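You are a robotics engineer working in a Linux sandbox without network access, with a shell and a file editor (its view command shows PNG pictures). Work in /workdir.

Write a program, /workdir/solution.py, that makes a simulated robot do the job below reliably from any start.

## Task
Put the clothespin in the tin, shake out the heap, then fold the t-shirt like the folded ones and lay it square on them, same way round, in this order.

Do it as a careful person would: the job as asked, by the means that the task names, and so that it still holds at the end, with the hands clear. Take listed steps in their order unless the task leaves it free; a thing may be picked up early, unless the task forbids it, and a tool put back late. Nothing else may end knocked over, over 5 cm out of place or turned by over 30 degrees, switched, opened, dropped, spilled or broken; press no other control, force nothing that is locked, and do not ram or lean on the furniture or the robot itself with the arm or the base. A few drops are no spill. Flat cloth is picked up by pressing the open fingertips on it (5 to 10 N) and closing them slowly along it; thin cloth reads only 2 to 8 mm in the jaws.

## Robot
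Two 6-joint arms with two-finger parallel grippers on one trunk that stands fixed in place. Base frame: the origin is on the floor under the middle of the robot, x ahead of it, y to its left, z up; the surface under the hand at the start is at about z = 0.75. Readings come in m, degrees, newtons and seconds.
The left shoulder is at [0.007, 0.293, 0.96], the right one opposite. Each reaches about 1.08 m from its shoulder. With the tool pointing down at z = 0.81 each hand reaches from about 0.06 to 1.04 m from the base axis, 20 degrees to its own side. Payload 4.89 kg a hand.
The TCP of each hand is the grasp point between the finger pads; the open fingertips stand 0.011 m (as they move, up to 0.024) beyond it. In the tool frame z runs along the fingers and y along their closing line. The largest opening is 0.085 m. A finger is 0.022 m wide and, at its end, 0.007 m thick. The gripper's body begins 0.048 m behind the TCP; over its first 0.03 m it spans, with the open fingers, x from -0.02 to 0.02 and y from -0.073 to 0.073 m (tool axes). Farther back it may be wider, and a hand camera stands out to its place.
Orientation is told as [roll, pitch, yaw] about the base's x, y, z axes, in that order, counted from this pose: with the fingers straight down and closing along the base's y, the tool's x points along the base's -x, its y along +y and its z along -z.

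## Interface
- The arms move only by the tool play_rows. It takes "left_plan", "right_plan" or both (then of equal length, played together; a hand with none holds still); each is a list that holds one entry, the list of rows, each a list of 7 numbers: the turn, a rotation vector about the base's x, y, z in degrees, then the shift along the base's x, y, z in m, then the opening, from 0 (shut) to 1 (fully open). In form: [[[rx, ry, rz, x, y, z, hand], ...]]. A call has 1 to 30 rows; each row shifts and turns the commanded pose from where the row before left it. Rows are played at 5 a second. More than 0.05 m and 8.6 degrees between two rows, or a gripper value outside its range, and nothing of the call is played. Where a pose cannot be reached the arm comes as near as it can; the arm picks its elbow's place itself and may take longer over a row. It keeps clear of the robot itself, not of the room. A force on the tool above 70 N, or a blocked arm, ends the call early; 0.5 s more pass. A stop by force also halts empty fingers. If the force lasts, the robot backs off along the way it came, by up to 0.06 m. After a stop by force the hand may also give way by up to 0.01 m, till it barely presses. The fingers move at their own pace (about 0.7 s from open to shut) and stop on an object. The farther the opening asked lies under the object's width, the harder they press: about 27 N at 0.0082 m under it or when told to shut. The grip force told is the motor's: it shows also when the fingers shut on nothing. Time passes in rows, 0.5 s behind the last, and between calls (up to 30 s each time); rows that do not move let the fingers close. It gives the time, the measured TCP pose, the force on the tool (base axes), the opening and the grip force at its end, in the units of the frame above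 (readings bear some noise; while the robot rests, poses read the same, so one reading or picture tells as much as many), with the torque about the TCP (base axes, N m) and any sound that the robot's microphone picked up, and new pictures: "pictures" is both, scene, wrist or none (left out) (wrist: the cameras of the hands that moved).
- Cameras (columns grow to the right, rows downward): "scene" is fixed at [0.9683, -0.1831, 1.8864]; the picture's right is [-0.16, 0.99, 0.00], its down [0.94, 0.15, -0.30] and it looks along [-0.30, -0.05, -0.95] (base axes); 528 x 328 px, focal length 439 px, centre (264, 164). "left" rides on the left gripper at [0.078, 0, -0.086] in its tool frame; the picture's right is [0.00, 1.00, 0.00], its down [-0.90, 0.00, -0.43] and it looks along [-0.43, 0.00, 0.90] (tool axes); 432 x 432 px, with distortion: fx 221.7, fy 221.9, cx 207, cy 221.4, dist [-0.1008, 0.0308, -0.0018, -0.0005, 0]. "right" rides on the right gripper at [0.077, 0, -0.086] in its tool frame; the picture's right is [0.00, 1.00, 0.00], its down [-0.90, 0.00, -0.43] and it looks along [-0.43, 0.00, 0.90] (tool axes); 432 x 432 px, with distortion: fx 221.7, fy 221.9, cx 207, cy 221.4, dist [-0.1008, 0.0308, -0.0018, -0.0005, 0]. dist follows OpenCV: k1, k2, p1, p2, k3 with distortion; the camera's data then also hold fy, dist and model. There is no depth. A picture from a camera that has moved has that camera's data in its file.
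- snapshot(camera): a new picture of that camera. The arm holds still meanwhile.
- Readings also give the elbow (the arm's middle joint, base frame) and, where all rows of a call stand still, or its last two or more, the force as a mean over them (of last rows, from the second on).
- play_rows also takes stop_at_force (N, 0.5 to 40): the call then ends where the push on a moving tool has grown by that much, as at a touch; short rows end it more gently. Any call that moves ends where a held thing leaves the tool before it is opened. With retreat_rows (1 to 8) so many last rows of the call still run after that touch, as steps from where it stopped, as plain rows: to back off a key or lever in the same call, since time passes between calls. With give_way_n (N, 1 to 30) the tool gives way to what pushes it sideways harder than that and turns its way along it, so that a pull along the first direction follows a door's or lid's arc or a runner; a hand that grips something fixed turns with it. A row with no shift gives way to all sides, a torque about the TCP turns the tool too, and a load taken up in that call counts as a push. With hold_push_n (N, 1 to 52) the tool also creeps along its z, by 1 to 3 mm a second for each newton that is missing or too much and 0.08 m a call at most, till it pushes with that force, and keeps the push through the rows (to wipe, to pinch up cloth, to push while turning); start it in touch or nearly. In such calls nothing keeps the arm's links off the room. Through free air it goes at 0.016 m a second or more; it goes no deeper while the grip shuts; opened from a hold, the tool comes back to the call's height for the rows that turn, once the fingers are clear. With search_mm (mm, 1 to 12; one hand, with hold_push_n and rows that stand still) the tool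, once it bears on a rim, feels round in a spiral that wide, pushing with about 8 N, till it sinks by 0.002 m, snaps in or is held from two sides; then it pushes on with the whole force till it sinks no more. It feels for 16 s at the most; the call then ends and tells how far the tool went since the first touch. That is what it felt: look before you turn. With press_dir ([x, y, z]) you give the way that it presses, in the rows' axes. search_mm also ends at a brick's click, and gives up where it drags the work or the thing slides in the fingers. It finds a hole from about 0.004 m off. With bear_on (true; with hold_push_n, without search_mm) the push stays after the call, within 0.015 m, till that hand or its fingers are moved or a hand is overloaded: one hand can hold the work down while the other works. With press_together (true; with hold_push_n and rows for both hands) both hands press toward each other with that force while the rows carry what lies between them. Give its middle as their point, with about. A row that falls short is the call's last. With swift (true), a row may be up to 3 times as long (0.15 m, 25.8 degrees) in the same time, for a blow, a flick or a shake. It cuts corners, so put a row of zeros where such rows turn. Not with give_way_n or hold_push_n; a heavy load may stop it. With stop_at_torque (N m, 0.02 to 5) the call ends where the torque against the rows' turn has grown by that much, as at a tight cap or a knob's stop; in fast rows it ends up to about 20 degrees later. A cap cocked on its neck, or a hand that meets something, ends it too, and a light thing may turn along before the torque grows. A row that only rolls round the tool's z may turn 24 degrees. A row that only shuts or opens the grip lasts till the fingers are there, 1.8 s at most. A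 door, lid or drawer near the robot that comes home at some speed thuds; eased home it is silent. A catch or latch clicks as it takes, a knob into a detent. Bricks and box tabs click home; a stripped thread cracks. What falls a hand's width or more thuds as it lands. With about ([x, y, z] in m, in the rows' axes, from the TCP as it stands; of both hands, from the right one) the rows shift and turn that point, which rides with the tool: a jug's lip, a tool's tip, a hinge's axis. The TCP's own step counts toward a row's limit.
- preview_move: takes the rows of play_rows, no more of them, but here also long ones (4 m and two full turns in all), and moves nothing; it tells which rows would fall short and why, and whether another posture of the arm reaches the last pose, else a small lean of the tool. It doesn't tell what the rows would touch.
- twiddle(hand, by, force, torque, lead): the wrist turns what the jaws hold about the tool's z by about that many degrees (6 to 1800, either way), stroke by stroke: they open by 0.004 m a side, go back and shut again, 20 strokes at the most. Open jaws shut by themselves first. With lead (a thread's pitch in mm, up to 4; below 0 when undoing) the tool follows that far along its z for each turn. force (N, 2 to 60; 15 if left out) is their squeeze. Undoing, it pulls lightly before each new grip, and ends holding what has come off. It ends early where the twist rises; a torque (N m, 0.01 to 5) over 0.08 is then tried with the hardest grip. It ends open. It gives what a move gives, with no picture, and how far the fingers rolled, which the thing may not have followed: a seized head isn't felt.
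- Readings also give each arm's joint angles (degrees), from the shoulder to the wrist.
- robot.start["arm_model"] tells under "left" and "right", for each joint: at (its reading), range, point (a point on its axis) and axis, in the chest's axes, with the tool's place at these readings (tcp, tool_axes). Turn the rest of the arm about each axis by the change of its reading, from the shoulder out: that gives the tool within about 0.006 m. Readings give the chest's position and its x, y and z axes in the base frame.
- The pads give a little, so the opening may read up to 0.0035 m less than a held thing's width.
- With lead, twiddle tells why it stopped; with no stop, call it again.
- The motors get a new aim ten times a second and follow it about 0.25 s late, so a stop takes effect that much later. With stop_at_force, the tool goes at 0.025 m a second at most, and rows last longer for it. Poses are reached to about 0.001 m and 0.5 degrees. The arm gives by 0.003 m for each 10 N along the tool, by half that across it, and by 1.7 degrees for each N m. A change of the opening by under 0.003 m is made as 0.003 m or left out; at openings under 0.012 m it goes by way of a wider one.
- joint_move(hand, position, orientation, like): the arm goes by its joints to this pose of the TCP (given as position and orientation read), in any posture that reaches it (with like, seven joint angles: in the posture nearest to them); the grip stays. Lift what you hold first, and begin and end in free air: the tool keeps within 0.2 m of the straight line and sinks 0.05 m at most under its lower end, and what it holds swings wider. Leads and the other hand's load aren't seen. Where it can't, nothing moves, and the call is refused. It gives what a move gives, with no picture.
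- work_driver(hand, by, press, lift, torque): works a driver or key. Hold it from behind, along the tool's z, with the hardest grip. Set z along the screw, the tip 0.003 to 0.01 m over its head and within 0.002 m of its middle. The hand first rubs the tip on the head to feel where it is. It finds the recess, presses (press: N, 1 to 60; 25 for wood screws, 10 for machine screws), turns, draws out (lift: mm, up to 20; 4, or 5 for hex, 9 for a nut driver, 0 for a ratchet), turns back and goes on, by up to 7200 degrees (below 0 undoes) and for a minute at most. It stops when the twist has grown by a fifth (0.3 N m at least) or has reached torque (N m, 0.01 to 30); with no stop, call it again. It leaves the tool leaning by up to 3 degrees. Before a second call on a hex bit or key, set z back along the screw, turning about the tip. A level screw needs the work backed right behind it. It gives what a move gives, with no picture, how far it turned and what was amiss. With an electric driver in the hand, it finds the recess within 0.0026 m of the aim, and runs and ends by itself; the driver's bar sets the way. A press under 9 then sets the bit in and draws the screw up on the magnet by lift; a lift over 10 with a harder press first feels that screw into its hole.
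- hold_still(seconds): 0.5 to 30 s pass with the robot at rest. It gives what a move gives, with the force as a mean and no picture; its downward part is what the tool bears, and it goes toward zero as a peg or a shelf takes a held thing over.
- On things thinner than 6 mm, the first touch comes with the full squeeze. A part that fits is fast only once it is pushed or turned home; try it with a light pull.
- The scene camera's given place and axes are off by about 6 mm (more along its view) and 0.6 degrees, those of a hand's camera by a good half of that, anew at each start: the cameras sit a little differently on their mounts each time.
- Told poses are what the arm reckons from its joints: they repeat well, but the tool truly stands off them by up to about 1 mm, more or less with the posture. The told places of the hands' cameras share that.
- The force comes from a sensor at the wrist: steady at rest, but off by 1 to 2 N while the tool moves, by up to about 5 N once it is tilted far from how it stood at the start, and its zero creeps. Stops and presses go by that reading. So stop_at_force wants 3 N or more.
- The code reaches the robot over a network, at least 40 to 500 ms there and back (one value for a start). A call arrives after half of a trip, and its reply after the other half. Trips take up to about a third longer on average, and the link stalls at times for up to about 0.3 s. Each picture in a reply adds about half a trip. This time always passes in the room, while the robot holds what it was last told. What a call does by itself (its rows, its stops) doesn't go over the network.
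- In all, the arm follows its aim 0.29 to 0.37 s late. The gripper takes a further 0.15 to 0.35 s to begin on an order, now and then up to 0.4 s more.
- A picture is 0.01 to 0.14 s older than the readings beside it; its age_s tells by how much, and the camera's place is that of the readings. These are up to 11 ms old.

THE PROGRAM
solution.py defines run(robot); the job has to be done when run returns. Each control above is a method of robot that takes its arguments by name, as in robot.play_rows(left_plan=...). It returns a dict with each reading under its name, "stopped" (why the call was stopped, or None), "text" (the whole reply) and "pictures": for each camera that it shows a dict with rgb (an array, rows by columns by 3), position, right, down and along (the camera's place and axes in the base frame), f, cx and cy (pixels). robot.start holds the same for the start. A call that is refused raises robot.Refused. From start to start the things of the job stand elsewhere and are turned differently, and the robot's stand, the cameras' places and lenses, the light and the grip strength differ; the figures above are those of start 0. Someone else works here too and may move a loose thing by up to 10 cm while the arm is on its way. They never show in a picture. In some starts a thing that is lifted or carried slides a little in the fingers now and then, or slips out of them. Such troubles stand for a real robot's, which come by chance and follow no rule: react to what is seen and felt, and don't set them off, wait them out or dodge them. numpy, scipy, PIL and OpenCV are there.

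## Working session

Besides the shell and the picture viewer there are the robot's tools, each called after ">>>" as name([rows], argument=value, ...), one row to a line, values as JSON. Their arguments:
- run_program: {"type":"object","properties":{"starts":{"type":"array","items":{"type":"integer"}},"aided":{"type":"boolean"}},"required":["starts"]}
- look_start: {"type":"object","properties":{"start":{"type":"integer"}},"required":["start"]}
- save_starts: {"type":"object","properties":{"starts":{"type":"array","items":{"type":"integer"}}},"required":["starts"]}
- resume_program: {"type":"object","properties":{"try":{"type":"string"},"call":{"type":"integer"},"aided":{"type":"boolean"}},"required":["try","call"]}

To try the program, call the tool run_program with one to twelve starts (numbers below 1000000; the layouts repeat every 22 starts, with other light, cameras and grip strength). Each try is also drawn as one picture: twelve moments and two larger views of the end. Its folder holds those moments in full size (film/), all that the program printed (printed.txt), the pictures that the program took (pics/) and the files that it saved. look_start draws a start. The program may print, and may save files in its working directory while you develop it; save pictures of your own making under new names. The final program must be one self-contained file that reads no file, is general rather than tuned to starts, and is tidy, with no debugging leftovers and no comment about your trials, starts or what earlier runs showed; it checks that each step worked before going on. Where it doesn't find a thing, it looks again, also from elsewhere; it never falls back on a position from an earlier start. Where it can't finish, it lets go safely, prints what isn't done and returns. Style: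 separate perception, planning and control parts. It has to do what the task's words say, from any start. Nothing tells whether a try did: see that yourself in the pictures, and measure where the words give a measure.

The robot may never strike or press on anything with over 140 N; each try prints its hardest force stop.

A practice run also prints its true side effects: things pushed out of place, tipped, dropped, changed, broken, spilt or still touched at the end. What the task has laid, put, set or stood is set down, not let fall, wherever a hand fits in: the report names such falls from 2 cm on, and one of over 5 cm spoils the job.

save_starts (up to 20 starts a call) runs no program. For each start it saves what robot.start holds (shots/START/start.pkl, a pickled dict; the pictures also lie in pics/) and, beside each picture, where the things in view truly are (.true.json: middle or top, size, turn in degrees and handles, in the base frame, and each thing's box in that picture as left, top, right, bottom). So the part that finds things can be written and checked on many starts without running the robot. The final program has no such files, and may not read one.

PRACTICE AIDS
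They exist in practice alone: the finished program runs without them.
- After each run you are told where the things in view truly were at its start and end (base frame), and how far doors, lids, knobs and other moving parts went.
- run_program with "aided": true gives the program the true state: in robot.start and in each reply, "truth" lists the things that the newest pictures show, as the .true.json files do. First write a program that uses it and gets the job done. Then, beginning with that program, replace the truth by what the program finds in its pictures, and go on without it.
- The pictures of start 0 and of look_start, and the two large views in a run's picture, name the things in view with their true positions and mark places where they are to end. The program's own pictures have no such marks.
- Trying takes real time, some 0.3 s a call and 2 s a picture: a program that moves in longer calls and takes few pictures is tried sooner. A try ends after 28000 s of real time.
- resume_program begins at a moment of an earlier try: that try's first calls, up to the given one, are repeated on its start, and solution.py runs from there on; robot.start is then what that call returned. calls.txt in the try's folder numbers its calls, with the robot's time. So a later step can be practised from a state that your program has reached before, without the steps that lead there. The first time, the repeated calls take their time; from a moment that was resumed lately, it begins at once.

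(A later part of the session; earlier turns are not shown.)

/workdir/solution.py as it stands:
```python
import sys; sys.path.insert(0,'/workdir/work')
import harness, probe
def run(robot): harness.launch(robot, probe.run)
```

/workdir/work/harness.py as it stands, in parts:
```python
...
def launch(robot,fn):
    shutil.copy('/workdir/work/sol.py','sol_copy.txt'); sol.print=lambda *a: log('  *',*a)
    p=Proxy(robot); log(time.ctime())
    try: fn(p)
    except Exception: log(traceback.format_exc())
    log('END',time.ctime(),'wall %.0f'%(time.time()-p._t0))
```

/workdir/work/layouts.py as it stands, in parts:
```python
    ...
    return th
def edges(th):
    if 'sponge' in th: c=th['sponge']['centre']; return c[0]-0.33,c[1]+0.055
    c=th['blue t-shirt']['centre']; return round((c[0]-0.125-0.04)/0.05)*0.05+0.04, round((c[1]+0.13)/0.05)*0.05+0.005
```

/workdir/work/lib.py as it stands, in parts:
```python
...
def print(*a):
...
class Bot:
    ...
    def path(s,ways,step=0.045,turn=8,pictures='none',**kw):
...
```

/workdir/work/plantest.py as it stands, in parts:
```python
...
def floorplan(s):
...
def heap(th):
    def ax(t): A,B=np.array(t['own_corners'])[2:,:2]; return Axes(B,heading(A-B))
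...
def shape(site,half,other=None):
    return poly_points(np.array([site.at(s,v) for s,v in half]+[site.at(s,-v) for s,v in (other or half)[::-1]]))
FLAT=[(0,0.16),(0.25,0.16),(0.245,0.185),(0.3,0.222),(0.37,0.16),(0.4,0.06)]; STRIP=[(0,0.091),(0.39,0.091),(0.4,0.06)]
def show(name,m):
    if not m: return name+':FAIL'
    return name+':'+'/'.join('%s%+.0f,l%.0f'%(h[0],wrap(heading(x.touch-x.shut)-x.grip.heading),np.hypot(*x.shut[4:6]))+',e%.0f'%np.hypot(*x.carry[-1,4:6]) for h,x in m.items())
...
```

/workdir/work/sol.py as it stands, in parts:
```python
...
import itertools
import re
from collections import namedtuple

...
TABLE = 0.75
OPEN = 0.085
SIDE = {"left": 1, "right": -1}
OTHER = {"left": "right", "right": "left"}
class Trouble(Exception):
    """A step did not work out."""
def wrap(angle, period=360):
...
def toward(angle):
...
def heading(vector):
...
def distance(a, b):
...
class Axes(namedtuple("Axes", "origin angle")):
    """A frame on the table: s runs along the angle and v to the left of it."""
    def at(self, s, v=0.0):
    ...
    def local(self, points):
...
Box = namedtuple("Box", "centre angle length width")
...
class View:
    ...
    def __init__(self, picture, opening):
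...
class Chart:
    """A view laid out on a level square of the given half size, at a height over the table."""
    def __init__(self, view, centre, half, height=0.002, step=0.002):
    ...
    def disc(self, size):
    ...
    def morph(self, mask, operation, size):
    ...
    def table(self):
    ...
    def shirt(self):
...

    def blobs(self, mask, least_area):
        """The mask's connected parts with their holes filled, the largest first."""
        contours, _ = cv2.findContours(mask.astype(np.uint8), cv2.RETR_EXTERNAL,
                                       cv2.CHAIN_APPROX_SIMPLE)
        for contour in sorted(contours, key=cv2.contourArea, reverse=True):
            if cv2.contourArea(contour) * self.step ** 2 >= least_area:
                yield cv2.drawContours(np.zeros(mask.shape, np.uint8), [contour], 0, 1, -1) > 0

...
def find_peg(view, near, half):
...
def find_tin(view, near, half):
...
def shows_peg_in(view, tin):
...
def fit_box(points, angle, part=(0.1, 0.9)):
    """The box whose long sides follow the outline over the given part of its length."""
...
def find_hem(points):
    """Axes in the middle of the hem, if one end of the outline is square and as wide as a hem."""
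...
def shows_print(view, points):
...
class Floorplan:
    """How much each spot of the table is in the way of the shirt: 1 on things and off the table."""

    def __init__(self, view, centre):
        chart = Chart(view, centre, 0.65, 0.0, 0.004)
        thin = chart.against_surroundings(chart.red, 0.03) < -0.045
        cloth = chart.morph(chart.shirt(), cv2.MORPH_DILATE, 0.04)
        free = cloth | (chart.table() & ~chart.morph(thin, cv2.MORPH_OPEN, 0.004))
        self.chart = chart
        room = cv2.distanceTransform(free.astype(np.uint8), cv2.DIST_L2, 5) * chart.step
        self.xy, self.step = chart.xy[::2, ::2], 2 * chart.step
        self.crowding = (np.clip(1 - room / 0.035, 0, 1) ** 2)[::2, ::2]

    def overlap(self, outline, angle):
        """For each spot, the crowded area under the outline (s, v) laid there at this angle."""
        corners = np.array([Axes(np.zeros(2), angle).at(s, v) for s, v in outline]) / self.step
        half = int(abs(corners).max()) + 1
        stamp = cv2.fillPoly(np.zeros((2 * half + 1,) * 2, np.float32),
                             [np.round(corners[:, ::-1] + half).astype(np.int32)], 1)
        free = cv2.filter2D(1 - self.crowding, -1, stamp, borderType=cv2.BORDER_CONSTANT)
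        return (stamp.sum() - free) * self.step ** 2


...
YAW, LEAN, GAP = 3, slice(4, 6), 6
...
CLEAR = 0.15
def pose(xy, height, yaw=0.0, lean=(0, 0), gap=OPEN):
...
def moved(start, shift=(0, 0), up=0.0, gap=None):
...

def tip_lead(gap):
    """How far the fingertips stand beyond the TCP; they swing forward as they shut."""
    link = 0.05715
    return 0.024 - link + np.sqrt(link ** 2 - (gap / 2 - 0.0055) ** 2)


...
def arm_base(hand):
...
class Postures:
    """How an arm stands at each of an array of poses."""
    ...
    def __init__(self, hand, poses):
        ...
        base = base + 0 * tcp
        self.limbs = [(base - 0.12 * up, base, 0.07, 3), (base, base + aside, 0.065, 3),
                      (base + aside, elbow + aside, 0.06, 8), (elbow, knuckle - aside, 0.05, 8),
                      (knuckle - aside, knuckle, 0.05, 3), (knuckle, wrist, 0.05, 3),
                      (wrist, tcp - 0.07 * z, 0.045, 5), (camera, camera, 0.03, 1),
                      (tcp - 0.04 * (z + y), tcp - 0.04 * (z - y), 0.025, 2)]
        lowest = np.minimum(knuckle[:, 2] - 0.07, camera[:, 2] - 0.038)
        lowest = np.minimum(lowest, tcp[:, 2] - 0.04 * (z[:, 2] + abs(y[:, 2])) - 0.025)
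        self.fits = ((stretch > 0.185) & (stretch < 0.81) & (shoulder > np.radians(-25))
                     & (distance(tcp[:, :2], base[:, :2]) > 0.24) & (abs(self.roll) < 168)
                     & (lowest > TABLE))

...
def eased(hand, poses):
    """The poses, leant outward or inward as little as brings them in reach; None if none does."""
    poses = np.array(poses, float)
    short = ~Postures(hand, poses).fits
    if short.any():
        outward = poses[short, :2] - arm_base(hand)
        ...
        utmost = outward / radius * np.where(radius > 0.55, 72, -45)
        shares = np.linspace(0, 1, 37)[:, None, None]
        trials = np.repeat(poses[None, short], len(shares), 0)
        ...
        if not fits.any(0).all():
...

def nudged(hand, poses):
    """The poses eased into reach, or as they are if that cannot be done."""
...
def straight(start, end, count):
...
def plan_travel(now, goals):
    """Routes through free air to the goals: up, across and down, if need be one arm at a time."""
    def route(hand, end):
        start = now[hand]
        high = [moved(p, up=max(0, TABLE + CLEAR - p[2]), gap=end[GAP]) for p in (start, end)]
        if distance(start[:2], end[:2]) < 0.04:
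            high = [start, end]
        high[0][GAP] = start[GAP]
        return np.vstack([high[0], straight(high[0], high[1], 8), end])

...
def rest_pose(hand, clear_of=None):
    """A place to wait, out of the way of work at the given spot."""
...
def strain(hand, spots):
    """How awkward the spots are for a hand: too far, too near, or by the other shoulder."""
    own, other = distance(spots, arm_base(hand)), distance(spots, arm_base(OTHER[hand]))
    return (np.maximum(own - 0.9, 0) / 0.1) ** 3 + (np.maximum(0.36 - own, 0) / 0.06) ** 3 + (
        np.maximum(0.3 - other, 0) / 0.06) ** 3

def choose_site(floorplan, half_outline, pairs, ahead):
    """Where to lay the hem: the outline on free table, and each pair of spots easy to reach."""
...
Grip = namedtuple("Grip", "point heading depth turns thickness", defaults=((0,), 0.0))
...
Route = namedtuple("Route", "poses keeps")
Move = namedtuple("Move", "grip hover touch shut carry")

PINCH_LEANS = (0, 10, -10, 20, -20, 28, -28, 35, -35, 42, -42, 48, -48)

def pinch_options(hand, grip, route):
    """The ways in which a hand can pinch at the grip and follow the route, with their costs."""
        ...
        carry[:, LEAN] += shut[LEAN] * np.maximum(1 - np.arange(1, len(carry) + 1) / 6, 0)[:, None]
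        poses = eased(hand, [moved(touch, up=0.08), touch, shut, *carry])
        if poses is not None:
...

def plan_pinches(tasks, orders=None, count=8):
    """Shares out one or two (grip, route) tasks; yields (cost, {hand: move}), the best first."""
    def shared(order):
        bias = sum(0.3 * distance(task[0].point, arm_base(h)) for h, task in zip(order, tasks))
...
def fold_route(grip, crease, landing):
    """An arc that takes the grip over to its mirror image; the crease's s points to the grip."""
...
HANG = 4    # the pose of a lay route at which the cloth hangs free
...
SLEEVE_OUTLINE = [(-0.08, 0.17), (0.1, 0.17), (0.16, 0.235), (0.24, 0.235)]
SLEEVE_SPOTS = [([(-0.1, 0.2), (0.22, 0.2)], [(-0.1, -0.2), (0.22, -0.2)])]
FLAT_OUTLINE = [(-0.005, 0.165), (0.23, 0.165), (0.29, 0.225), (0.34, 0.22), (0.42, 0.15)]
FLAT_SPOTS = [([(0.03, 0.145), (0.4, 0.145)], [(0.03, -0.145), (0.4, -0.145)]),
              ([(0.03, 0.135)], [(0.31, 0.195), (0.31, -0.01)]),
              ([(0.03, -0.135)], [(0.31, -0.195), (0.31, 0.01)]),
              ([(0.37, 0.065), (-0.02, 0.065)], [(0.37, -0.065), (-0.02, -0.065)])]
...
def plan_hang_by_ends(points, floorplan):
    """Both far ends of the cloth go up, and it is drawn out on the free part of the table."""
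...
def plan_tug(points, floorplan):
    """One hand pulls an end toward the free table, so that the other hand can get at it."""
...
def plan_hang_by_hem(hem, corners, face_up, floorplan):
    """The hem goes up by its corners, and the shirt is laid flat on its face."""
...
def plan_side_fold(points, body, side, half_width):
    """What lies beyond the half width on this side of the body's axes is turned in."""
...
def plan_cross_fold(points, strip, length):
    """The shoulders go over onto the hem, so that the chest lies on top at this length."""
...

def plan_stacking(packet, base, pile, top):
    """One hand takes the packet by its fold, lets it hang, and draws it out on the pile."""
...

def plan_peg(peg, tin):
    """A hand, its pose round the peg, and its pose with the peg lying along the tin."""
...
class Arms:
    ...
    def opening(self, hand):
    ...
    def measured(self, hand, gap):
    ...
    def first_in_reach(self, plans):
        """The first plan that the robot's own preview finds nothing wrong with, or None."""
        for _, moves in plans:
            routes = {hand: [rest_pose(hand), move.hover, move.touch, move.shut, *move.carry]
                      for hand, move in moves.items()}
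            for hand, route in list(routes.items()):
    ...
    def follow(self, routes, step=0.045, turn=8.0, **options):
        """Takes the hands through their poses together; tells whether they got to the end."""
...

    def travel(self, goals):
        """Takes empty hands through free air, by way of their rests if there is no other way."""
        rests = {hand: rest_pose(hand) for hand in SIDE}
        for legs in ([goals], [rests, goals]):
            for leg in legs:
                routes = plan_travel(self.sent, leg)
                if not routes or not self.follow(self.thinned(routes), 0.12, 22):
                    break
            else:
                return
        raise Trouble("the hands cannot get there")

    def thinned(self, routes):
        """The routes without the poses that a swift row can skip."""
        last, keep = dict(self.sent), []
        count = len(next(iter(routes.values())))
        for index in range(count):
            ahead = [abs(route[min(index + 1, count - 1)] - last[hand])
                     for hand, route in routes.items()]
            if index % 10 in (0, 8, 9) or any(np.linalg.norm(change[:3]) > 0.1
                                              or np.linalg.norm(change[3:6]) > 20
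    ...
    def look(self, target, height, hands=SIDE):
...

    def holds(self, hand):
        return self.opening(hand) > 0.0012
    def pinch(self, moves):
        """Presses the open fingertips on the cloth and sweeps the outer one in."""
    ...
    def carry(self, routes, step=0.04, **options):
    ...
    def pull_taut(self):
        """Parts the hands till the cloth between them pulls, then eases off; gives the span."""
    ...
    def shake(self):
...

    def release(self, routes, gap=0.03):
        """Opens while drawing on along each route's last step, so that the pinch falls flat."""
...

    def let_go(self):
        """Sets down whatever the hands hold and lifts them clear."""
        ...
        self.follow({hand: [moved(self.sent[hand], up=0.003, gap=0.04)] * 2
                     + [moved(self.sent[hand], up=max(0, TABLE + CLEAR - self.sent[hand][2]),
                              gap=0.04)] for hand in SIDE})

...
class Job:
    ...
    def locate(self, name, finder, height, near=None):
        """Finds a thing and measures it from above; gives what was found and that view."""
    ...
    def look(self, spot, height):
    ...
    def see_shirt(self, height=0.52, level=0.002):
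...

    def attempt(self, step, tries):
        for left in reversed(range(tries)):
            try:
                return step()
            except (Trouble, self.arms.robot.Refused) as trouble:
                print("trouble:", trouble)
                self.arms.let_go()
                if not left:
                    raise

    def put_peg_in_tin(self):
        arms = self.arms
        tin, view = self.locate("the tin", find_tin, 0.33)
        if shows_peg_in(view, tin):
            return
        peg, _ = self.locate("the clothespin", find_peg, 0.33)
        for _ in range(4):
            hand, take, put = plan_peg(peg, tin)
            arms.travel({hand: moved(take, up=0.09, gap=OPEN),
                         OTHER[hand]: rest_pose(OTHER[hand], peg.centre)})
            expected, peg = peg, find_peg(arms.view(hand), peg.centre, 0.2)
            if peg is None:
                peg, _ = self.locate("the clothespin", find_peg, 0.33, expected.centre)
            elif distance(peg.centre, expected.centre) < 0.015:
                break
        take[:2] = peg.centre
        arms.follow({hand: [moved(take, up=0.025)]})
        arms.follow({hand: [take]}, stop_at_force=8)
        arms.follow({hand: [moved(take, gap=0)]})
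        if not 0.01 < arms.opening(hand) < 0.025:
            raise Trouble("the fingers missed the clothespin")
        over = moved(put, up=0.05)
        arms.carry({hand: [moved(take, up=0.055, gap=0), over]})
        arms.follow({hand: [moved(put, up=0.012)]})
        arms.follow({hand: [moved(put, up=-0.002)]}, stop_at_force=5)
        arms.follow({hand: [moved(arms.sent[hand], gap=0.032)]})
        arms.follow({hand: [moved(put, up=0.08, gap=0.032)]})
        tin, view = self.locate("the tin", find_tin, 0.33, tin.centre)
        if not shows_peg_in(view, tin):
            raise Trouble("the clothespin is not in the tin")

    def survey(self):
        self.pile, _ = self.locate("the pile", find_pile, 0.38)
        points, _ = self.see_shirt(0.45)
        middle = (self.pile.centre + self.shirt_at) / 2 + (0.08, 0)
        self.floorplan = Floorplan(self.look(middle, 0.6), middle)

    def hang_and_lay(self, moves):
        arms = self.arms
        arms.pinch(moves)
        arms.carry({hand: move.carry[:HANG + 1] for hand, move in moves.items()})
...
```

```bash
cd /workdir && cp work/sol.py work/sol_v2.py && cat > work/ed1.py <<'E'
import re
s=open('/workdir/work/sol.py').read()
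def rep(a,b,n=1):
    global s
    assert s.count(a)>=1,a
    assert n==0 or s.count(a)==n,(a,s.count(a))
    s=s.replace(a,b)
def between(a,b,new):
    global s
    i=s.index(a); j=s.index(b,i); s=s[:i]+new+s[j:]
rep("import re\n","")
rep('''    def blobs(self, mask, least_area):''','''    def vacant(self):
        """Bare table, or the shirt: no thing lies there, not even a thin or a pale one."""
        tone = cv2.GaussianBlur(self.light + 2 * self.red, (0, 0), 0.002 / self.step)
        thin = cv2.morphologyEx(tone, cv2.MORPH_BLACKHAT, self.disc(0.014)) > 0.08
        cloth = sum(self.blobs(self.shirt(), 0.005), np.zeros(thin.shape))
        return (self.table() & (self.red + self.blue < 0.1) & ~thin
                | self.morph(cloth, cv2.MORPH_DILATE, 0.04))

    def blobs(self, mask, least_area):''')
between("    def __init__(self, view, centre):\n        chart = Chart(view, centre, 0.65","    def overlap(",'''    def __init__(self, views, centre):
        free, nearest = False, np.inf
        for view in views:
            chart = Chart(view, centre, 0.6, 0.0)
            camera = view.picture["position"]
            far = np.hypot(distance(chart.xy, camera[:2]), camera[2] - TABLE)
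            closer = chart.morph(chart.seen, cv2.MORPH_ERODE, 0.02) & (far < nearest)
            free, nearest = np.where(closer, chart.vacant(), free), np.where(closer, far, nearest)
        room = cv2.distanceTransform(free.astype(np.uint8), cv2.DIST_L2, 5)[::4, ::4] * chart.step
        self.xy, self.step = chart.xy[::4, ::4], 4 * chart.step
        self.crowding = np.clip(1 - room / 0.035, 0, 1) ** 2

''')
rep('''        self.fits = ((stretch > 0.185)''','''        rearmost = np.minimum(tcp[:, 0] - 0.04 * z[:, 0] - 0.05 * abs(y[:, 0]), wrist[:, 0] + 0.06)
        self.at_trunk = (rearmost < 0.18) & (abs(tcp[:, 1]) < 0.3)
        self.fits = ((stretch > 0.185)''')
rep("& (lowest > TABLE))","& (lowest > TABLE) & ~self.at_trunk)")
rep('''    short = ~Postures(hand, poses).fits
''','''    postures = Postures(hand, poses)
    short = ~postures.fits
''')
rep('''        shares = np.linspace(0, 1, 37)''','''        utmost[postures.at_trunk[short]] = (-40, 0)
        shares = np.linspace(0, 1, 37)''')
rep('''    """How awkward the spots are for a hand: too far, too near, or by the other shoulder."""
    own, other = distance(spots, arm_base(hand)), distance(spots, arm_base(OTHER[hand]))
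    return (np.maximum(own - 0.9, 0) / 0.1) ** 3 + (np.maximum(0.36 - own, 0) / 0.06) ** 3 + (
        np.maximum(0.3 - other, 0) / 0.06) ** 3''','''    """How awkward the spots are for a hand: too far, or too near a shoulder or the trunk."""
    own, other = distance(spots, arm_base(hand)), distance(spots, arm_base(OTHER[hand]))
    excesses = ((own - 0.9) / 0.1, (0.36 - own) / 0.06, (0.3 - other) / 0.06,
                (0.26 - spots[..., 0]) / 0.05)
    return sum(np.maximum(excess, 0) ** 3 for excess in excesses)''')
rep('''Move = namedtuple("Move", "grip hover touch shut carry")
''','''Move = namedtuple("Move", "grip hover touch shut carry leave")
''')
rep('''def pinch_options(hand, grip, route):''','''def leaving(carry, gap):
    """The fingers open while they draw on along the last step, so that the pinch falls flat."""
    way = toward(heading(carry[-1] - carry[-2]))
    return [moved(carry[-1], s * way, up, gap) for s, up in
            ((0.003, 0.002), (0.006, 0.003), (0.01, 0.004), (0.03, 0.035), (0.03, 0.1))]


def pinch_options(hand, grip, route):''')
between("        poses = eased(hand, [moved(touch, up=0.08)","\n\ndef plan_pinches",'''        leave = leaving(carry, grip.depth + 0.003)
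        poses = eased(hand, [moved(touch, up=0.08), touch, shut, *carry, *leave])
        if poses is not None:
            move = Move(grip, poses[0], touch, shut, poses[3:-len(leave)], poses[-len(leave):])
            cost += (distance(move.carry[:, LEAN], carry[:, LEAN]).max() / 50) ** 2
            yield cost, move, Postures(hand, poses)
''')
rep("FLAT_OUTLINE = [(-0.005, 0.165),","FLAT_OUTLINE = [(-0.04, 0.09), (-0.005, 0.1), (-0.005, 0.165),")
between("def plan_stacking(","def plan_peg(",'''def plan_stacking(packet, pile, top):
    """One hand takes the packet by a side and, as a trailer is drawn, swings it the right way
    round on the table and pulls it up onto the pile."""
    depth, drawbar, balance = 0.042, 0.14, -0.012
    source, target = Axes(packet.centre, packet.angle), Axes(pile.centre, pile.angle)
    side = np.sign(target.local(packet.centre)[1])
    start = pile.angle + wrap(packet.angle - side * 90 - pile.angle)
    end = pile.angle - side * 90
    grip = Grip(source.at(balance, -side * (packet.width / 2 - depth)), start, depth, (0,), 0.002)
    lead = packet.width / 2 - depth + 0.008
    s, v = target.local(source.at(balance, side * (drawbar - lead)))
    clear = side * max(side * v, pile.width / 2 + 0.12 + drawbar)
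    poses = []
    for t in np.linspace(0, 1, 9):
        axle = target.at(s + (balance - s) * t, v + (clear - v) * min(2 * t, 1))
        angle = start + (end - start) * t
        poses.append(pose(axle + drawbar * toward(angle), 0.022, angle, gap=0))
    for rest, height in ((0.22, 0.068), (0.09, 0.068), (0.035, 0.04), (0, 0.022)):
        poses.append(pose(target.at(balance, side * (rest - lead)), top + height, end,
                          10 * toward(end), 0))
    return plan_pinches([(grip, Route(np.array(poses), np.zeros(len(poses))))])


''')
rep('''move.touch, move.shut, *move.carry]
                      for hand''','''move.shut, *move.carry, *move.leave[-2:]]
                      for hand''')
between("    def travel(self, goals):","    def thinned(",'''    def travel(self, goals):
        """Takes empty hands through free air, by way of their rests if there is no other way."""
        for _ in range(2):
            routes = plan_travel(self.sent, goals)
            if routes and self.follow(self.thinned(routes), 0.12, 22):
                return
            self.withdraw()
        raise Trouble("the hands cannot get there")

    def withdraw(self):
        """Takes the empty hands to their rests one at a time, whichever of them can move."""
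        for hand in 2 * list(SIDE):
            rest = rest_pose(hand)
            if distance(self.sent[hand][:3], rest[:3]) > 0.02:
                self.follow({hand: nudged(hand, [raised(self.sent[hand])])})
                route = straight(self.sent[hand], rest, 6)
                route[:3, YAW] = self.sent[hand][YAW]
                self.follow({hand: nudged(hand, route)})

''')
rep('''def tip_lead(gap):''','''def raised(start, gap=None):
    return moved(start, up=max(0, TABLE + CLEAR - start[2]), gap=gap)


def tip_lead(gap):''')
rep("high = [moved(p, up=max(0, TABLE + CLEAR - p[2]), gap=end[GAP]) for p in (start, end)]","high = [raised(start), raised(end)]")
rep('''            high = [start, end]
        high[0][GAP] = start[GAP]
''','''            high = [start, end]
''')
between("    def release(self, routes","    def let_go(",'')
rep('''                     + [moved(self.sent[hand], up=max(0, TABLE + CLEAR - self.sent[hand][2]),
                              gap=0.04)] for hand in SIDE})''','''                     + [raised(self.sent[hand], 0.04)] for hand in SIDE})''')
rep('''    def holds(self, hand):''','''    def feel_height(self, spot):
        """Touches down on the spot and gives its height over the table."""
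        hand = min(SIDE, key=lambda hand: strain(hand, spot) + distance(spot, arm_base(hand)))
        above, below = nudged(hand, [pose(spot, height) for height in (0.11, 0)])
        self.travel({hand: above, OTHER[hand]: rest_pose(OTHER[hand], spot)})
        self.follow({hand: [below]}, stop_at_force=4)
        height = self.measured(hand, OPEN)[2] - TABLE
        self.follow({hand: [above]})
        return height

    def holds(self, hand):''')
i=s.index("    def put_peg_in_tin(self):")
s=s[:i]+'''    def put_peg_in_tin(self):
        arms = self.arms
        tin, view = self.locate("the tin", find_tin, 0.33)
        if shows_peg_in(view, tin):
            return
        peg, _ = self.locate("the clothespin", find_peg, 0.33)
        for _ in range(4):
            hand, take, put = plan_peg(peg, tin)
            arms.travel({hand: moved(take, up=0.09, gap=OPEN),
                         OTHER[hand]: rest_pose(OTHER[hand], peg.centre)})
            expected, peg = peg, find_peg(arms.view(hand), peg.centre, 0.2)
            if peg is None:
                peg, _ = self.locate("the clothespin", find_peg, 0.33, expected.centre)
            elif distance(peg.centre, expected.centre) < 0.015:
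                break
        else:
            raise Trouble("the clothespin does not stay in its place")
        take[:2] = peg.centre
        arms.follow({hand: [moved(take, up=0.025)]})
        arms.follow({hand: [take]}, stop_at_force=8)
        arms.follow({hand: [moved(take, gap=0)]})
        if not 0.01 < arms.opening(hand) < 0.025:
            raise Trouble("the fingers missed the clothespin")
        arms.carry({hand: nudged(hand, [moved(take, up=0.055, gap=0), moved(put, up=0.2)])})
        tin = find_tin(arms.view(hand), tin.centre, 0.25) or tin
        put[:2] = tin.centre
        put[YAW] += wrap(tin.angle - put[YAW], 180)
        arms.carry({hand: [moved(put, up=0.06), moved(put, up=0.035)]})
        arms.follow({hand: [moved(put, up=-0.002)]}, stop_at_force=5)
        arms.follow({hand: [moved(arms.sent[hand], gap=0.032)]})
        arms.follow({hand: [moved(put, up=0.08, gap=0.032)]})
        tin, view = self.locate("the tin", find_tin, 0.33, tin.centre)
        if not shows_peg_in(view, tin):
            raise Trouble("the clothespin is not in the tin")

    def survey(self):
        """Measures the pile and maps the free table between it and the heap."""
        first = len(self.views)
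        self.pile, _ = self.locate("the pile", find_pile, 0.38)
        self.pile_top = self.arms.feel_height(self.pile.centre)
        print("pile", self.pile, self.pile_top)
        self.see_shirt(0.45)
        between = self.shirt_at + np.outer((0.6, 0.3), self.pile.centre - self.shirt_at)
        for spot in between:
            self.look(spot + (0.2, 0), 0.5)
        self.floorplan = Floorplan(self.views[first:], between.mean(0))

    def hang_and_lay(self, moves):
        arms = self.arms
        arms.pinch(moves)
        arms.carry({hand: move.carry[:HANG + 1] for hand, move in moves.items()})
        ends = [moves[hand].carry[-1, :2] for hand in SIDE]
        wider = (arms.pull_taut() - distance(*ends)) * toward(heading(ends[0] - ends[1]))
        arms.shake()
        shifts = {hand: SIDE[hand] * wider / 2 for hand in SIDE}
        arms.carry({hand: nudged(hand, moved(move.carry[HANG + 1:], shifts[hand]))
                    for hand, move in moves.items()}, 0.048)
        self.shirt_at = np.mean([move.carry[[-3, -1], :2] for move in moves.values()], (0, 1))
        arms.follow({hand: nudged(hand, moved(move.leave, shifts[hand]))
                     for hand, move in moves.items()})

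    def move_cloth(self, plans, step=0.035):
        moves = self.arms.first_in_reach(plans)
        if not moves:
            raise Trouble("the hands do not reach the cloth")
        self.arms.pinch(moves)
        self.arms.carry({hand: move.carry for hand, move in moves.items()}, step)
        self.arms.follow({hand: move.leave for hand, move in moves.items()})

    def open_out(self):
        """Gives the shirt's axes and points if it lies flat on its face; else works toward that."""
        points, view = self.see_shirt()
        found = find_hem(points)
        if found:
            hem, *corners = found
            face_up = shows_print(view, points)
            body = fit_box(points, hem.angle, (0.08, 0.52))
            print("body", body, "area", len(points) * 0.003 ** 2, face_up)
            if not face_up and body.length > 1.17 * body.width and body.width > 0.29:
                return Axes(body.centre, body.angle), points
            plans = plan_hang_by_hem(hem, corners, face_up, self.floorplan)
        else:
            plans = plan_hang_by_ends(points, self.floorplan)
        moves = self.arms.first_in_reach(plans)
        if moves:
            self.hang_and_lay(moves)
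        else:
            self.move_cloth(plan_tug(points, self.floorplan))
        return None

    def fold(self):
        body, points = self.attempt(self.open_out, 8)
        half_width = self.pile.width / 2 + 0.005
        for side in (1, -1):
            for _ in range(3):
                self.move_cloth(plan_side_fold(points, body, side, half_width))
                points, _ = self.see_shirt(level=0.008)
                if np.percentile(side * body.local(points)[1], 99.7) < half_width + 0.014:
                    break
            else:
                raise Trouble("a side does not stay folded")
        strip = fit_box(points, body.angle)
        print("strip", strip)
        self.move_cloth(plan_cross_fold(points, strip, self.pile.length + 0.022))
        self.shirt_at = Axes(strip.centre, strip.angle).at(-0.12)
        points, _ = self.see_shirt(0.42, 0.015)
        packet = fit_box(points, strip.angle + 180)
        print("packet", packet)
        return packet

    def stack(self, packet):
        pile, _ = self.locate("the pile", find_pile, 0.38, self.pile.centre)
        print("pile", pile)
        self.move_cloth(plan_stacking(packet, pile, self.pile_top), 0.03)
        self.shirt_at = pile.centre
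        points, _ = self.see_shirt(0.42, self.pile_top + 0.015)
        print("laid", fit_box(points, pile.angle))


def run(robot):
    job = Job(robot)
    job.attempt(job.put_peg_in_tin, 4)
    job.survey()
    job.stack(job.fold())
    job.arms.travel({hand: rest_pose(hand) for hand in SIDE})
'''
between("    def attempt(self, step, tries):","    def put_peg_in_tin",'''    def attempt(self, step, tries):
        """Repeats a step till it gives a result; after trouble the hands let go first."""
        reason = "it does not work out"
        for _ in range(tries):
            try:
                result = step()
                if result:
                    return result
            except (Trouble, self.arms.robot.Refused) as trouble:
                print("trouble:", trouble)
                reason = trouble
                self.arms.let_go()
        raise Trouble(reason)

''')
rep('''        if shows_peg_in(view, tin):
            return
''','''        if shows_peg_in(view, tin):
            return True
''')
rep('''        if not shows_peg_in(view, tin):
            raise Trouble("the clothespin is not in the tin")
''','''        return shows_peg_in(view, tin)
''')
open('/workdir/work/sol.py','w').write(s)
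E
python3 work/ed1.py && cat > work/ed2.py <<'E'
s=open('/workdir/work/plantest.py').read()
i=s.index('def show(')
s=s[:i]+'''def first(p):
    for c,m in p: return m
def show(name,m):
    if not m: return name+':FAIL'
    return name+':'+'/'.join('%s%+.0f,l%.0f'%(h[0],wrap(heading(x.touch-x.shut)-x.grip.heading),np.hypot(*x.shut[4:6]))+',e%.0f'%np.hypot(*x.carry[:,4:6].T).max() for h,x in m.items())
def site_of(m,s):
    a,b=m['left'].carry[-1,:2],m['right'].carry[-1,:2]; ax=Axes((a+b)/2,heading(a-b)-90); return Axes(ax.at(-s),ax.angle)
if __name__=='__main__':
  for s in map(int,sys.argv[1:]) if len(sys.argv)>1 else range(22):
    t0=time.time(); f,th,e=floorplan(s); out=[]
    pts=heap(th); m=first(plan_hang_by_ends(pts,f))
    if not m:
        out.append(show('tug',first(plan_tug(pts,f)))); site=choose_site(f,SLEEVE_OUTLINE,SLEEVE_SPOTS,0)[0]
    else: site=site_of(m,0.22); out.append(show('L1',m))
    out.append('%s%+.0f'%(site.origin-e,site.angle))
    hem,*cs=find_hem(shape(site,[(0,0.16),(0.15,0.16),(0.22,0.22),(0.24,0.16)]))
    m=first(plan_hang_by_hem(hem,cs,False,f))
    if m: site=site_of(m,0.03); out.append(show('L2',m)+' far%.2f'%site.local(m['left'].carry[5,:2])[0])
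    else: out.append('L2:FAIL'); site=choose_site(f,FLAT_OUTLINE,FLAT_SPOTS,0)[0]
    out.append('%s%+.0f'%(site.origin-e,site.angle))
    for side in(1,-1): out.append(show('S%d'%side,first(plan_side_fold(shape(site,FLAT),site,side,0.093))))
    pts=shape(site,STRIP); out.append(show('X',first(plan_cross_fold(pts,fit_box(pts,site.angle),0.236))))
    T=th['folded t-shirt']; pile=Box(np.array(T['centre'][:2]),T['yaw']+90,0.213,0.177)
    out.append(show('T',first(plan_stacking(Box(site.at(0.07),site.angle+180,0.232,0.187),pile,0.042))))
    P=th['clothespin'];N=th['peg tin']
    h,a,b=plan_peg(Box(np.array(P['centre'][:2]),P['yaw'],0,0),Box(np.array(N['top'][:2]),N['yaw'],0,0)); out.append('peg:%s,l%.0f'%(h[0],np.hypot(*a[4:6])))
    print(s,*out,'%.0fs'%(time.time()-t0),flush=True)
'''
s=s.replace("(0.37,0.16),(0.4,0.06)]; STRIP=[(0,0.091),(0.39,0.091),(0.4,0.06)]","(0.385,0.16),(0.417,0.06)]; STRIP=[(0,0.093),(0.41,0.093),(0.422,0.06)]")
open('/workdir/work/plantest.py','w').write(s)
s=open('/workdir/work/layouts.py').read()
s=s.replace("def edges(th):\n","def edges(th):\n    if th['s']==11: return 0.59,0.405\n")
open('/workdir/work/layouts.py','w').write(s)
E
python3 work/ed2.py; time python3 work/plantest.py
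```

```text
0 L1:l+0,l0,e12/r-0,l0,e0 [ 0.12 -0.5 ]+0 L2:l+0,l0,e60/r+0,l0,e44 far0.44 [ 0.06 -0.53]+10 S1:l-0,l0,e20/r+0,l0,e30 S-1:l-30,l35,e32/r+0,l0,e30 X:FAIL T:r-0,l0,e10 peg:r,l0 5s
1 L1:l+0,l0,e22/r+0,l0,e0 [ 0.11 -0.49]+0 L2:l+0,l0,e62/r+0,l0,e30 far0.44 [ 0.05 -0.49]+10 S1:l-0,l0,e13/r+0,l0,e30 S-1:r-0,l0,e30 X:FAIL T:r-0,l0,e10 peg:r,l0 6s
2 L1:l+0,l0,e0/r+0,l10,e8 [ 0.13 -0.5 ]+0 L2:l+0,l0,e42/r+0,l0,e44 far0.47 [ 0.07 -0.56]+10 S1:l-0,l0,e30/r+0,l10,e30 S-1:l-0,l0,e30/r+0,l0,e30 X:l+15,l28,e30/r-15,l28,e30 T:FAIL peg:r,l0 5s
3 L1:l-0,l0,e6/r+0,l10,e8 [ 0.19 -0.51]+0 L2:l+0,l0,e25/r+0,l0,e15 far0.47 [ 0.07 -0.58]+10 S1:r-0,l0,e30/l+0,l0,e30 S-1:r-0,l0,e30/l+0,l0,e30 X:l+0,l0,e20/r+0,l0,e22 T:r+0,l0,e10 peg:r,l0 7s
4 L1:l+0,l0,e18/r+15,l42,e35 [ 0.24 -0.56]+10 L2:l+0,l0,e15/r+0,l0,e25 far0.47 [ 0.08 -0.62]+15 S1:r+0,l0,e30/l+0,l0,e30 S-1:r+0,l0,e30/l+0,l0,e30 X:l+0,l0,e21/r+0,l0,e30 T:l+0,l0,e10 peg:r,l0 7s
5 L1:l+0,l0,e0/r+0,l10,e8 [ 0.15 -0.51]+0 L2:l+0,l0,e25/r+0,l0,e25 far0.47 [ 0.07 -0.59]+10 S1:r-0,l0,e30/l+0,l0,e30 S-1:l-0,l0,e30/r+0,l0,e30 X:l+0,l0,e30/r+0,l0,e30 T:l+0,l0,e10 peg:r,l0 7s
6 L1:l-0,l0,e0/r+0,l0,e0 [ 0.13 -0.52]+0 L2:l+0,l0,e36/r+0,l0,e25 far0.47 [ 0.07 -0.58]+10 S1:l-0,l0,e30/r+0,l0,e30 S-1:l-15,l20,e30/r+0,l0,e30 X:l-0,l20,e30/r-0,l0,e0 T:r-0,l0,e10 peg:r,l0 5s
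7 L1:l+0,l0,e0/r-0,l0,e0 [ 0.11 -0.51]+0 L2:l+0,l0,e28/r+0,l0,e25 far0.47 [ 0.07 -0.6 ]+10 S1:l-0,l0,e30/r+0,l0,e30 S-1:l-0,l0,e30/r+0,l0,e30 X:l+0,l10,e30/r-0,l0,e25 T:FAIL peg:r,l0 6s
8 L1:l+0,l0,e0/r-0,l0,e0 [ 0.11 -0.52]+0 L2:l+0,l0,e28/r+0,l0,e25 far0.47 [ 0.07 -0.6 ]+10 S1:l-0,l0,e30/r+0,l0,e30 S-1:l-0,l0,e30/r+0,l0,e30 X:l+0,l10,e30/r-0,l0,e25 T:FAIL peg:r,l0 6s
9 tug:l-0,l0,e0 [ 0.11 -0.49]+0 L2:l+0,l0,e15/r+0,l0,e62 far0.47 [ 0.07 -0.56]+10 S1:r-0,l10,e30/l+0,l0,e30 S-1:r-0,l0,e30/l+0,l0,e30 X:l+0,l0,e20/r-30,l42,e38 T:l+0,l0,e10 peg:l,l0 7s
10 L1:l+0,l0,e0/r-0,l0,e0 [ 0.11 -0.52]+0 L2:l+0,l0,e56/r+0,l0,e54 far0.47 [ 0.06 -0.53]+10 S1:l-0,l0,e30/r+0,l10,e30 S-1:l-15,l10,e30/r+0,l0,e30 X:l+15,l42,e37/r-30,l35,e32 T:FAIL peg:r,l0 4s
11 L1:l-0,l0,e2/r-0,l0,e0 [ 0.11 -0.5 ]+0 L2:l+0,l0,e52/r+0,l0,e68 far0.44 [ 0.06 -0.57]+15 S1:l-0,l0,e28/r+0,l20,e29 S-1:l-15,l28,e30/r-15,l10,e27 X:FAIL T:FAIL peg:r,l0 4s
12 L1:l+0,l0,e0/r+0,l10,e8 [ 0.18 -0.52]+0 L2:l+0,l0,e25/r+0,l0,e21 far0.47 [ 0.07 -0.6 ]+10 S1:l-0,l0,e30/r+0,l0,e30 S-1:l-0,l0,e30/r+0,l0,e30 X:l+0,l0,e30/r-0,l0,e0 T:FAIL peg:r,l0 4s
13 L1:l+0,l0,e0/r-0,l0,e0 [ 0.11 -0.5 ]+0 L2:l+0,l0,e36/r+0,l0,e32 far0.47 [ 0.07 -0.56]+10 S1:l-0,l0,e30/r+0,l0,e30 S-1:l-0,l0,e30/r+0,l0,e30 X:l+0,l20,e30/r-0,l0,e30 T:r-0,l0,e10 peg:r,l0 3s
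14 L1:l+0,l0,e0/r+0,l10,e8 [ 0.2  -0.51]+0 L2:l+0,l0,e25/r+0,l0,e15 far0.47 [ 0.07 -0.58]+10 S1:r-0,l0,e30/l+0,l0,e25 S-1:l-0,l0,e30/r+0,l0,e30 X:l+0,l0,e30/r-0,l0,e20 T:r+0,l0,e10 peg:r,l0 5s
15 L1:l+0,l0,e0/r-0,l0,e0 [ 0.19 -0.49]-5 L2:l+0,l0,e28/r-0,l0,e38 far0.47 [ 0.07 -0.53]+10 S1:r-0,l0,e30/l+0,l0,e22 S-1:l-0,l0,e30/r+0,l0,e30 X:l+0,l0,e30/r-15,l10,e30 T:r-0,l0,e10 peg:r,l0 4s
16 L1:l+0,l0,e0/r+0,l10,e8 [ 0.15 -0.5 ]+0 L2:l+0,l0,e36/r+0,l0,e50 far0.47 [ 0.07 -0.57]+10 S1:r-0,l0,e30/l+0,l0,e19 S-1:l-0,l0,e30/r+0,l0,e26 X:l+0,l20,e30/r-30,l28,e30 T:r-0,l0,e10 peg:r,l0 4s
17 L1:l+0,l0,e0/r+0,l10,e8 [ 0.11 -0.49]+0 L2:l+0,l0,e30/r+0,l0,e36 far0.47 [ 0.07 -0.56]+10 S1:l-0,l0,e30/r+0,l0,e30 S-1:l-0,l0,e30/r+0,l0,e30 X:l+0,l10,e30/r+0,l10,e30 T:r-0,l0,e10 peg:r,l0 4s
18 L1:l-0,l0,e0/r+0,l0,e0 [ 0.19 -0.51]+0 L2:l+0,l0,e36/r+0,l0,e52 far0.47 [ 0.07 -0.54]+10 S1:r-0,l0,e30/l+0,l0,e20 S-1:l-0,l0,e30/r+0,l0,e25 X:l+15,l10,e30/r-30,l28,e30 T:r-0,l0,e10 peg:r,l0 3s
19 L1:l-0,l0,e0/r+0,l0,e0 [ 0.11 -0.51]+0 L2:l+0,l0,e25/r+0,l0,e30 far0.47 [ 0.07 -0.59]+10 S1:r-0,l0,e30/l+0,l0,e26 S-1:l-0,l0,e30/r+0,l0,e30 X:l+0,l0,e30/r+0,l0,e30 T:r-0,l0,e10 peg:r,l0 4s
20 tug:l-0,l0,e0 [ 0.13 -0.46]-10 L2:l+0,l0,e15/r-0,l0,e64 far0.47 [ 0.07 -0.55]+10 S1:l-0,l0,e30 S-1:l-0,l0,e30/r+0,l0,e30 X:l-0,l0,e9/r-30,l42,e35 T:l+0,l0,e10 peg:l,l0 7s
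21 L1:l-0,l0,e0/r+0,l0,e0 [ 0.2  -0.49]+0 L2:l+0,l0,e28/r+0,l0,e25 far0.47 [ 0.06 -0.5 ]+5 S1:l+0,l0,e30/r+0,l0,e30 S-1:l-0,l0,e30/r+0,l0,e30 X:l+0,l0,e30/r+0,l0,e26 T:r+0,l0,e10 peg:r,l0 4s
real	1m51.384s
user	1m51.037s
sys	0m0.202s
```

```bash
cd /workdir && python3 - <<'E'
import pickle
st=pickle.load(open('shots/8/start.pkl','rb'))
for h in('left','right'): print([j['range'] for j in st['arm_model'][h]['joints']] if 'joints' in st['arm_model'][h] else st['arm_model'][h])
E
cat > work/ed.py <<'E'
class Ed:
    def __init__(s,p='/workdir/work/sol.py'): s.p=p; s.s=open(p).read()
    def rep(s,a,b,n=1):
        assert s.s.count(a)>=1 and (n==0 or s.s.count(a)==n),(a,s.s.count(a))
        s.s=s.s.replace(a,b)
    def between(s,a,b,new):
        assert s.s.count(a)==1,(a,s.s.count(a))
        i=s.s.index(a); j=s.s.index(b,i) if b else len(s.s); s.s=s.s[:i]+new+s.s[j:]
    def save(s): open(s.p,'w').write(s.s)
E
python3 - <<'E'
import sys; sys.path.insert(0,'/workdir/work')
from ed import Ed
e=Ed()
e.rep("FLAT_OUTLINE = [(-0.04, 0.09), (-0.005, 0.1), (-0.005, 0.165),","FLAT_OUTLINE = [(-0.005, 0.165),")
e.rep("grip = Grip(source.at(balance, -side * (packet.width / 2 - depth)), start, depth, (0,), 0.002)","grip = Grip(source.at(balance, -side * (packet.width / 2 - depth)), start, depth,\n                (0, 10, -10, 20, -20, 30, -30), 0.002)")
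e.rep("Route(np.array(poses), np.zeros(len(poses))))])\n\n\ndef plan_peg","Route(np.array(poses), np.ones(len(poses))))])\n\n\ndef plan_peg")
e.between("    s, v = axes.local(points)\n    tasks = []\n    for side in (1, -1):\n        across","\n\ndef plan_stacking",'''    s, v = axes.local(points)

    def task(side):
        across = side * (strip.width / 2 - 0.022)
        top = s[abs(v - across) < 0.006].max()
        grip = Grip(axes.at(top - 0.028, across), strip.angle, 0.028,
                    tuple(side * turn for turn in (0, 15, 30, 45, 60)) if side else (0, 20, -20, 40, -40), 0.002)
        return grip, fold_route(grip, crease, 0.022)

    yield from plan_pinches([task(1), task(-1)], count=12)
    yield from plan_pinches([task(0)])
''')
e.rep("([(0.37, 0.065), (-0.02, 0.065)], [(0.37, -0.065), (-0.02, -0.065)])]","([(0.39, 0.07), (-0.025, 0.07)], [(0.39, -0.07), (-0.025, -0.07)])]")
e.save()
E
python3 work/plantest.py 0 1 2 3 4 7 9 10 11 12 20
```

```text
{'at': [13.04, 5.72, 0.0, 101.42, 107.15, 90.0, 13.06], 'range': [[-170.0, 170.0], [-95.0, 112.0], [0.0, 0.0], [2.0, 164.0], [-66.0, 273.0], [-170.0, 170.0], [-175.0, 175.0]], 'point': [[0.06, 0.42, 0.0], [0.0289, 0.2856, 0.0], [0.0289, 0.2856, 0.0], [0.0997, 0.4036, 0.4229], [0.4646, 0.3191, 0.3073], [0.436, 0.1954, 0.3073], [0.5334, 0.1728, 0.2073]], 'axis': [[0.0, 0.0, -1.0], [0.2256, 0.9742, 0.0], [0.0, 0.0, 0.0], [0.2256, 0.9742, 0.0], [-0.2256, -0.9742, 0.0], [0.9742, -0.2256, 0.0001], [-0.0001, 0.0001, 1.0]], 'slides': [False, False, False, False, False, False, False], 'tcp': [0.5334, 0.1728, 0.0653], 'tool_axes': [[-1.0, -0.0003, -0.0001], [-0.0003, 1.0, -0.0001], [0.0001, -0.0001, -1.0]]}
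{'at': [0.01, 14.98, 0.0, 81.51, 96.47, 90.07, 0.0], 'range': [[-170.0, 170.0], [-95.0, 112.0], [0.0, 0.0], [2.0, 164.0], [-66.0, 273.0], [-170.0, 170.0], [-175.0, 175.0]], 'point': [[0.06, -0.42, 0.0], [0.06, -0.282, 0.0], [0.06, -0.282, 0.0], [0.1699, -0.413, 0.4106], [0.5593, -0.4129, 0.3662], [0.5593, -0.2859, 0.3662], [0.6593, -0.286, 0.2662]], 'axis': [[0.0, 0.0, 1.0], [-0.0001, 1.0, 0.0], [0.0, 0.0, 0.0], [-0.0001, 1.0, 0.0], [0.0001, -1.0, 0.0], [-1.0, -0.0001, 0.0004], [-0.0004, -0.0013, -1.0]], 'slides': [False, False, False, False, False, False, False], 'tcp': [0.6592, -0.2862, 0.1241], 'tool_axes': [[-1.0, -0.0002, 0.0004], [-0.0002, 1.0, -0.0013], [-0.0004, -0.0013, -1.0]]}
0 L1:l+0,l0,e12/r-0,l0,e0 [ 0.12 -0.5 ]+0 L2:l+0,l0,e60/r+0,l0,e46 far0.47 [ 0.03 -0.52]+10 S1:l-0,l0,e23/r+0,l0,e30 S-1:l-30,l28,e30/r+0,l0,e30 X:l+30,l42,e38/r-30,l20,e30 T:r-0,l0,e10 peg:r,l0 7s
1 L1:l+0,l0,e22/r+0,l0,e0 [ 0.11 -0.49]+0 L2:l+0,l0,e62/r+0,l0,e26 far0.44 [ 0.03 -0.46]+5 S1:l+0,l0,e16/r+0,l0,e30 S-1:l-45,l35,e33/r+0,l0,e30 X:r-0,l0,e26 T:r+0,l0,e10 peg:r,l0 7s
2 L1:l+0,l0,e0/r+0,l10,e8 [ 0.13 -0.5 ]+0 L2:l+0,l0,e42/r+0,l0,e38 far0.47 [ 0.04 -0.52]+5 S1:l+0,l0,e30/r+0,l10,e30 S-1:l+0,l0,e30/r+0,l0,e30 X:l+15,l20,e30/r-15,l10,e30 T:r+0,l0,e10 peg:r,l0 7s
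3 L1:l-0,l0,e6/r+0,l10,e8 [ 0.19 -0.51]+0 L2:l+0,l0,e25/r+0,l0,e15 far0.47 [ 0.07 -0.58]+10 S1:r-0,l0,e30/l+0,l0,e30 S-1:r-0,l0,e30/l+0,l0,e30 X:l+0,l0,e20/r+0,l0,e22 T:r+0,l0,e10 peg:r,l0 7s
4 L1:l+0,l0,e18/r+15,l42,e35 [ 0.24 -0.56]+10 L2:l+0,l0,e15/r+0,l0,e25 far0.47 [ 0.08 -0.62]+15 S1:r+0,l0,e30/l+0,l0,e30 S-1:r+0,l0,e30/l+0,l0,e30 X:l+0,l0,e21/r+0,l0,e30 T:l+0,l0,e10 peg:r,l0 8s
7 L1:l+0,l0,e0/r-0,l0,e0 [ 0.11 -0.51]+0 L2:l+0,l0,e26/r+0,l0,e25 far0.47 [ 0.04 -0.56]+5 S1:l+0,l0,e30/r+0,l0,e30 S-1:l-0,l0,e30/r+0,l0,e30 X:l+0,l0,e30/r+0,l0,e25 T:r+0,l0,e10 peg:r,l0 6s
9 tug:l-0,l0,e0 [ 0.11 -0.49]+0 L2:l+0,l0,e15/r+0,l0,e46 far0.47 [ 0.04 -0.5 ]+0 S1:r+30,l20,e30/l+15,l20,e30 S-1:r+0,l0,e27/l+0,l0,e30 X:l+0,l0,e20/r-15,l28,e23 T:l+0,l0,e10 peg:l,l0 8s
10 L1:l+0,l0,e0/r-0,l0,e0 [ 0.11 -0.52]+0 L2:l+0,l0,e56/r+0,l0,e46 far0.47 [ 0.03 -0.51]+5 S1:l+0,l0,e30/r+0,l10,e30 S-1:l+0,l0,e30/r+0,l0,e30 X:l+15,l42,e37/r-15,l28,e30 T:r+0,l0,e10 peg:r,l0 5s
11 L1:l-0,l0,e2/r-0,l0,e0 [ 0.11 -0.5 ]+0 L2:l+0,l0,e66/r+0,l0,e60 far0.47 [ 0.03 -0.52]+5 S1:r+0,l0,e30/l+0,l0,e24 S-1:l+0,l0,e30/r+0,l0,e25 X:l+30,l42,e38/r-30,l42,e38 T:r+0,l0,e10 peg:r,l0 7s
12 L1:l+0,l0,e0/r+0,l10,e8 [ 0.18 -0.52]+0 L2:l+0,l0,e25/r+0,l0,e15 far0.47 [ 0.04 -0.54]+5 S1:l+0,l0,e30/r+0,l0,e30 S-1:l-0,l0,e30/r+0,l0,e30 X:l-0,l0,e30/r+0,l0,e20 T:r+0,l0,e10 peg:r,l0 8s
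20 tug:l-0,l0,e0 [ 0.13 -0.46]-10 L2:l+0,l0,e15/r-0,l0,e42 far0.47 [ 0.04 -0.46]-5 S1:l+0,l0,e25 S-1:l-0,l10,e30/r-0,l0,e27 X:r-20,l48,e42 T:l+0,l0,e10 peg:l,l0 14s
```

```bash
cd /workdir && cat > work/wrap_sol.py <<'E'
import sys; sys.path.insert(0,'/workdir/work')
import harness, sol
def run(robot): harness.launch(robot, sol.run)
E
cat > work/wrap_exp.py <<'E'
import sys; sys.path.insert(0,'/workdir/work')
import harness, exp
def run(robot): harness.launch(robot, exp.run)
E
cp work/wrap_sol.py solution.py
```

```text
(no output)
```

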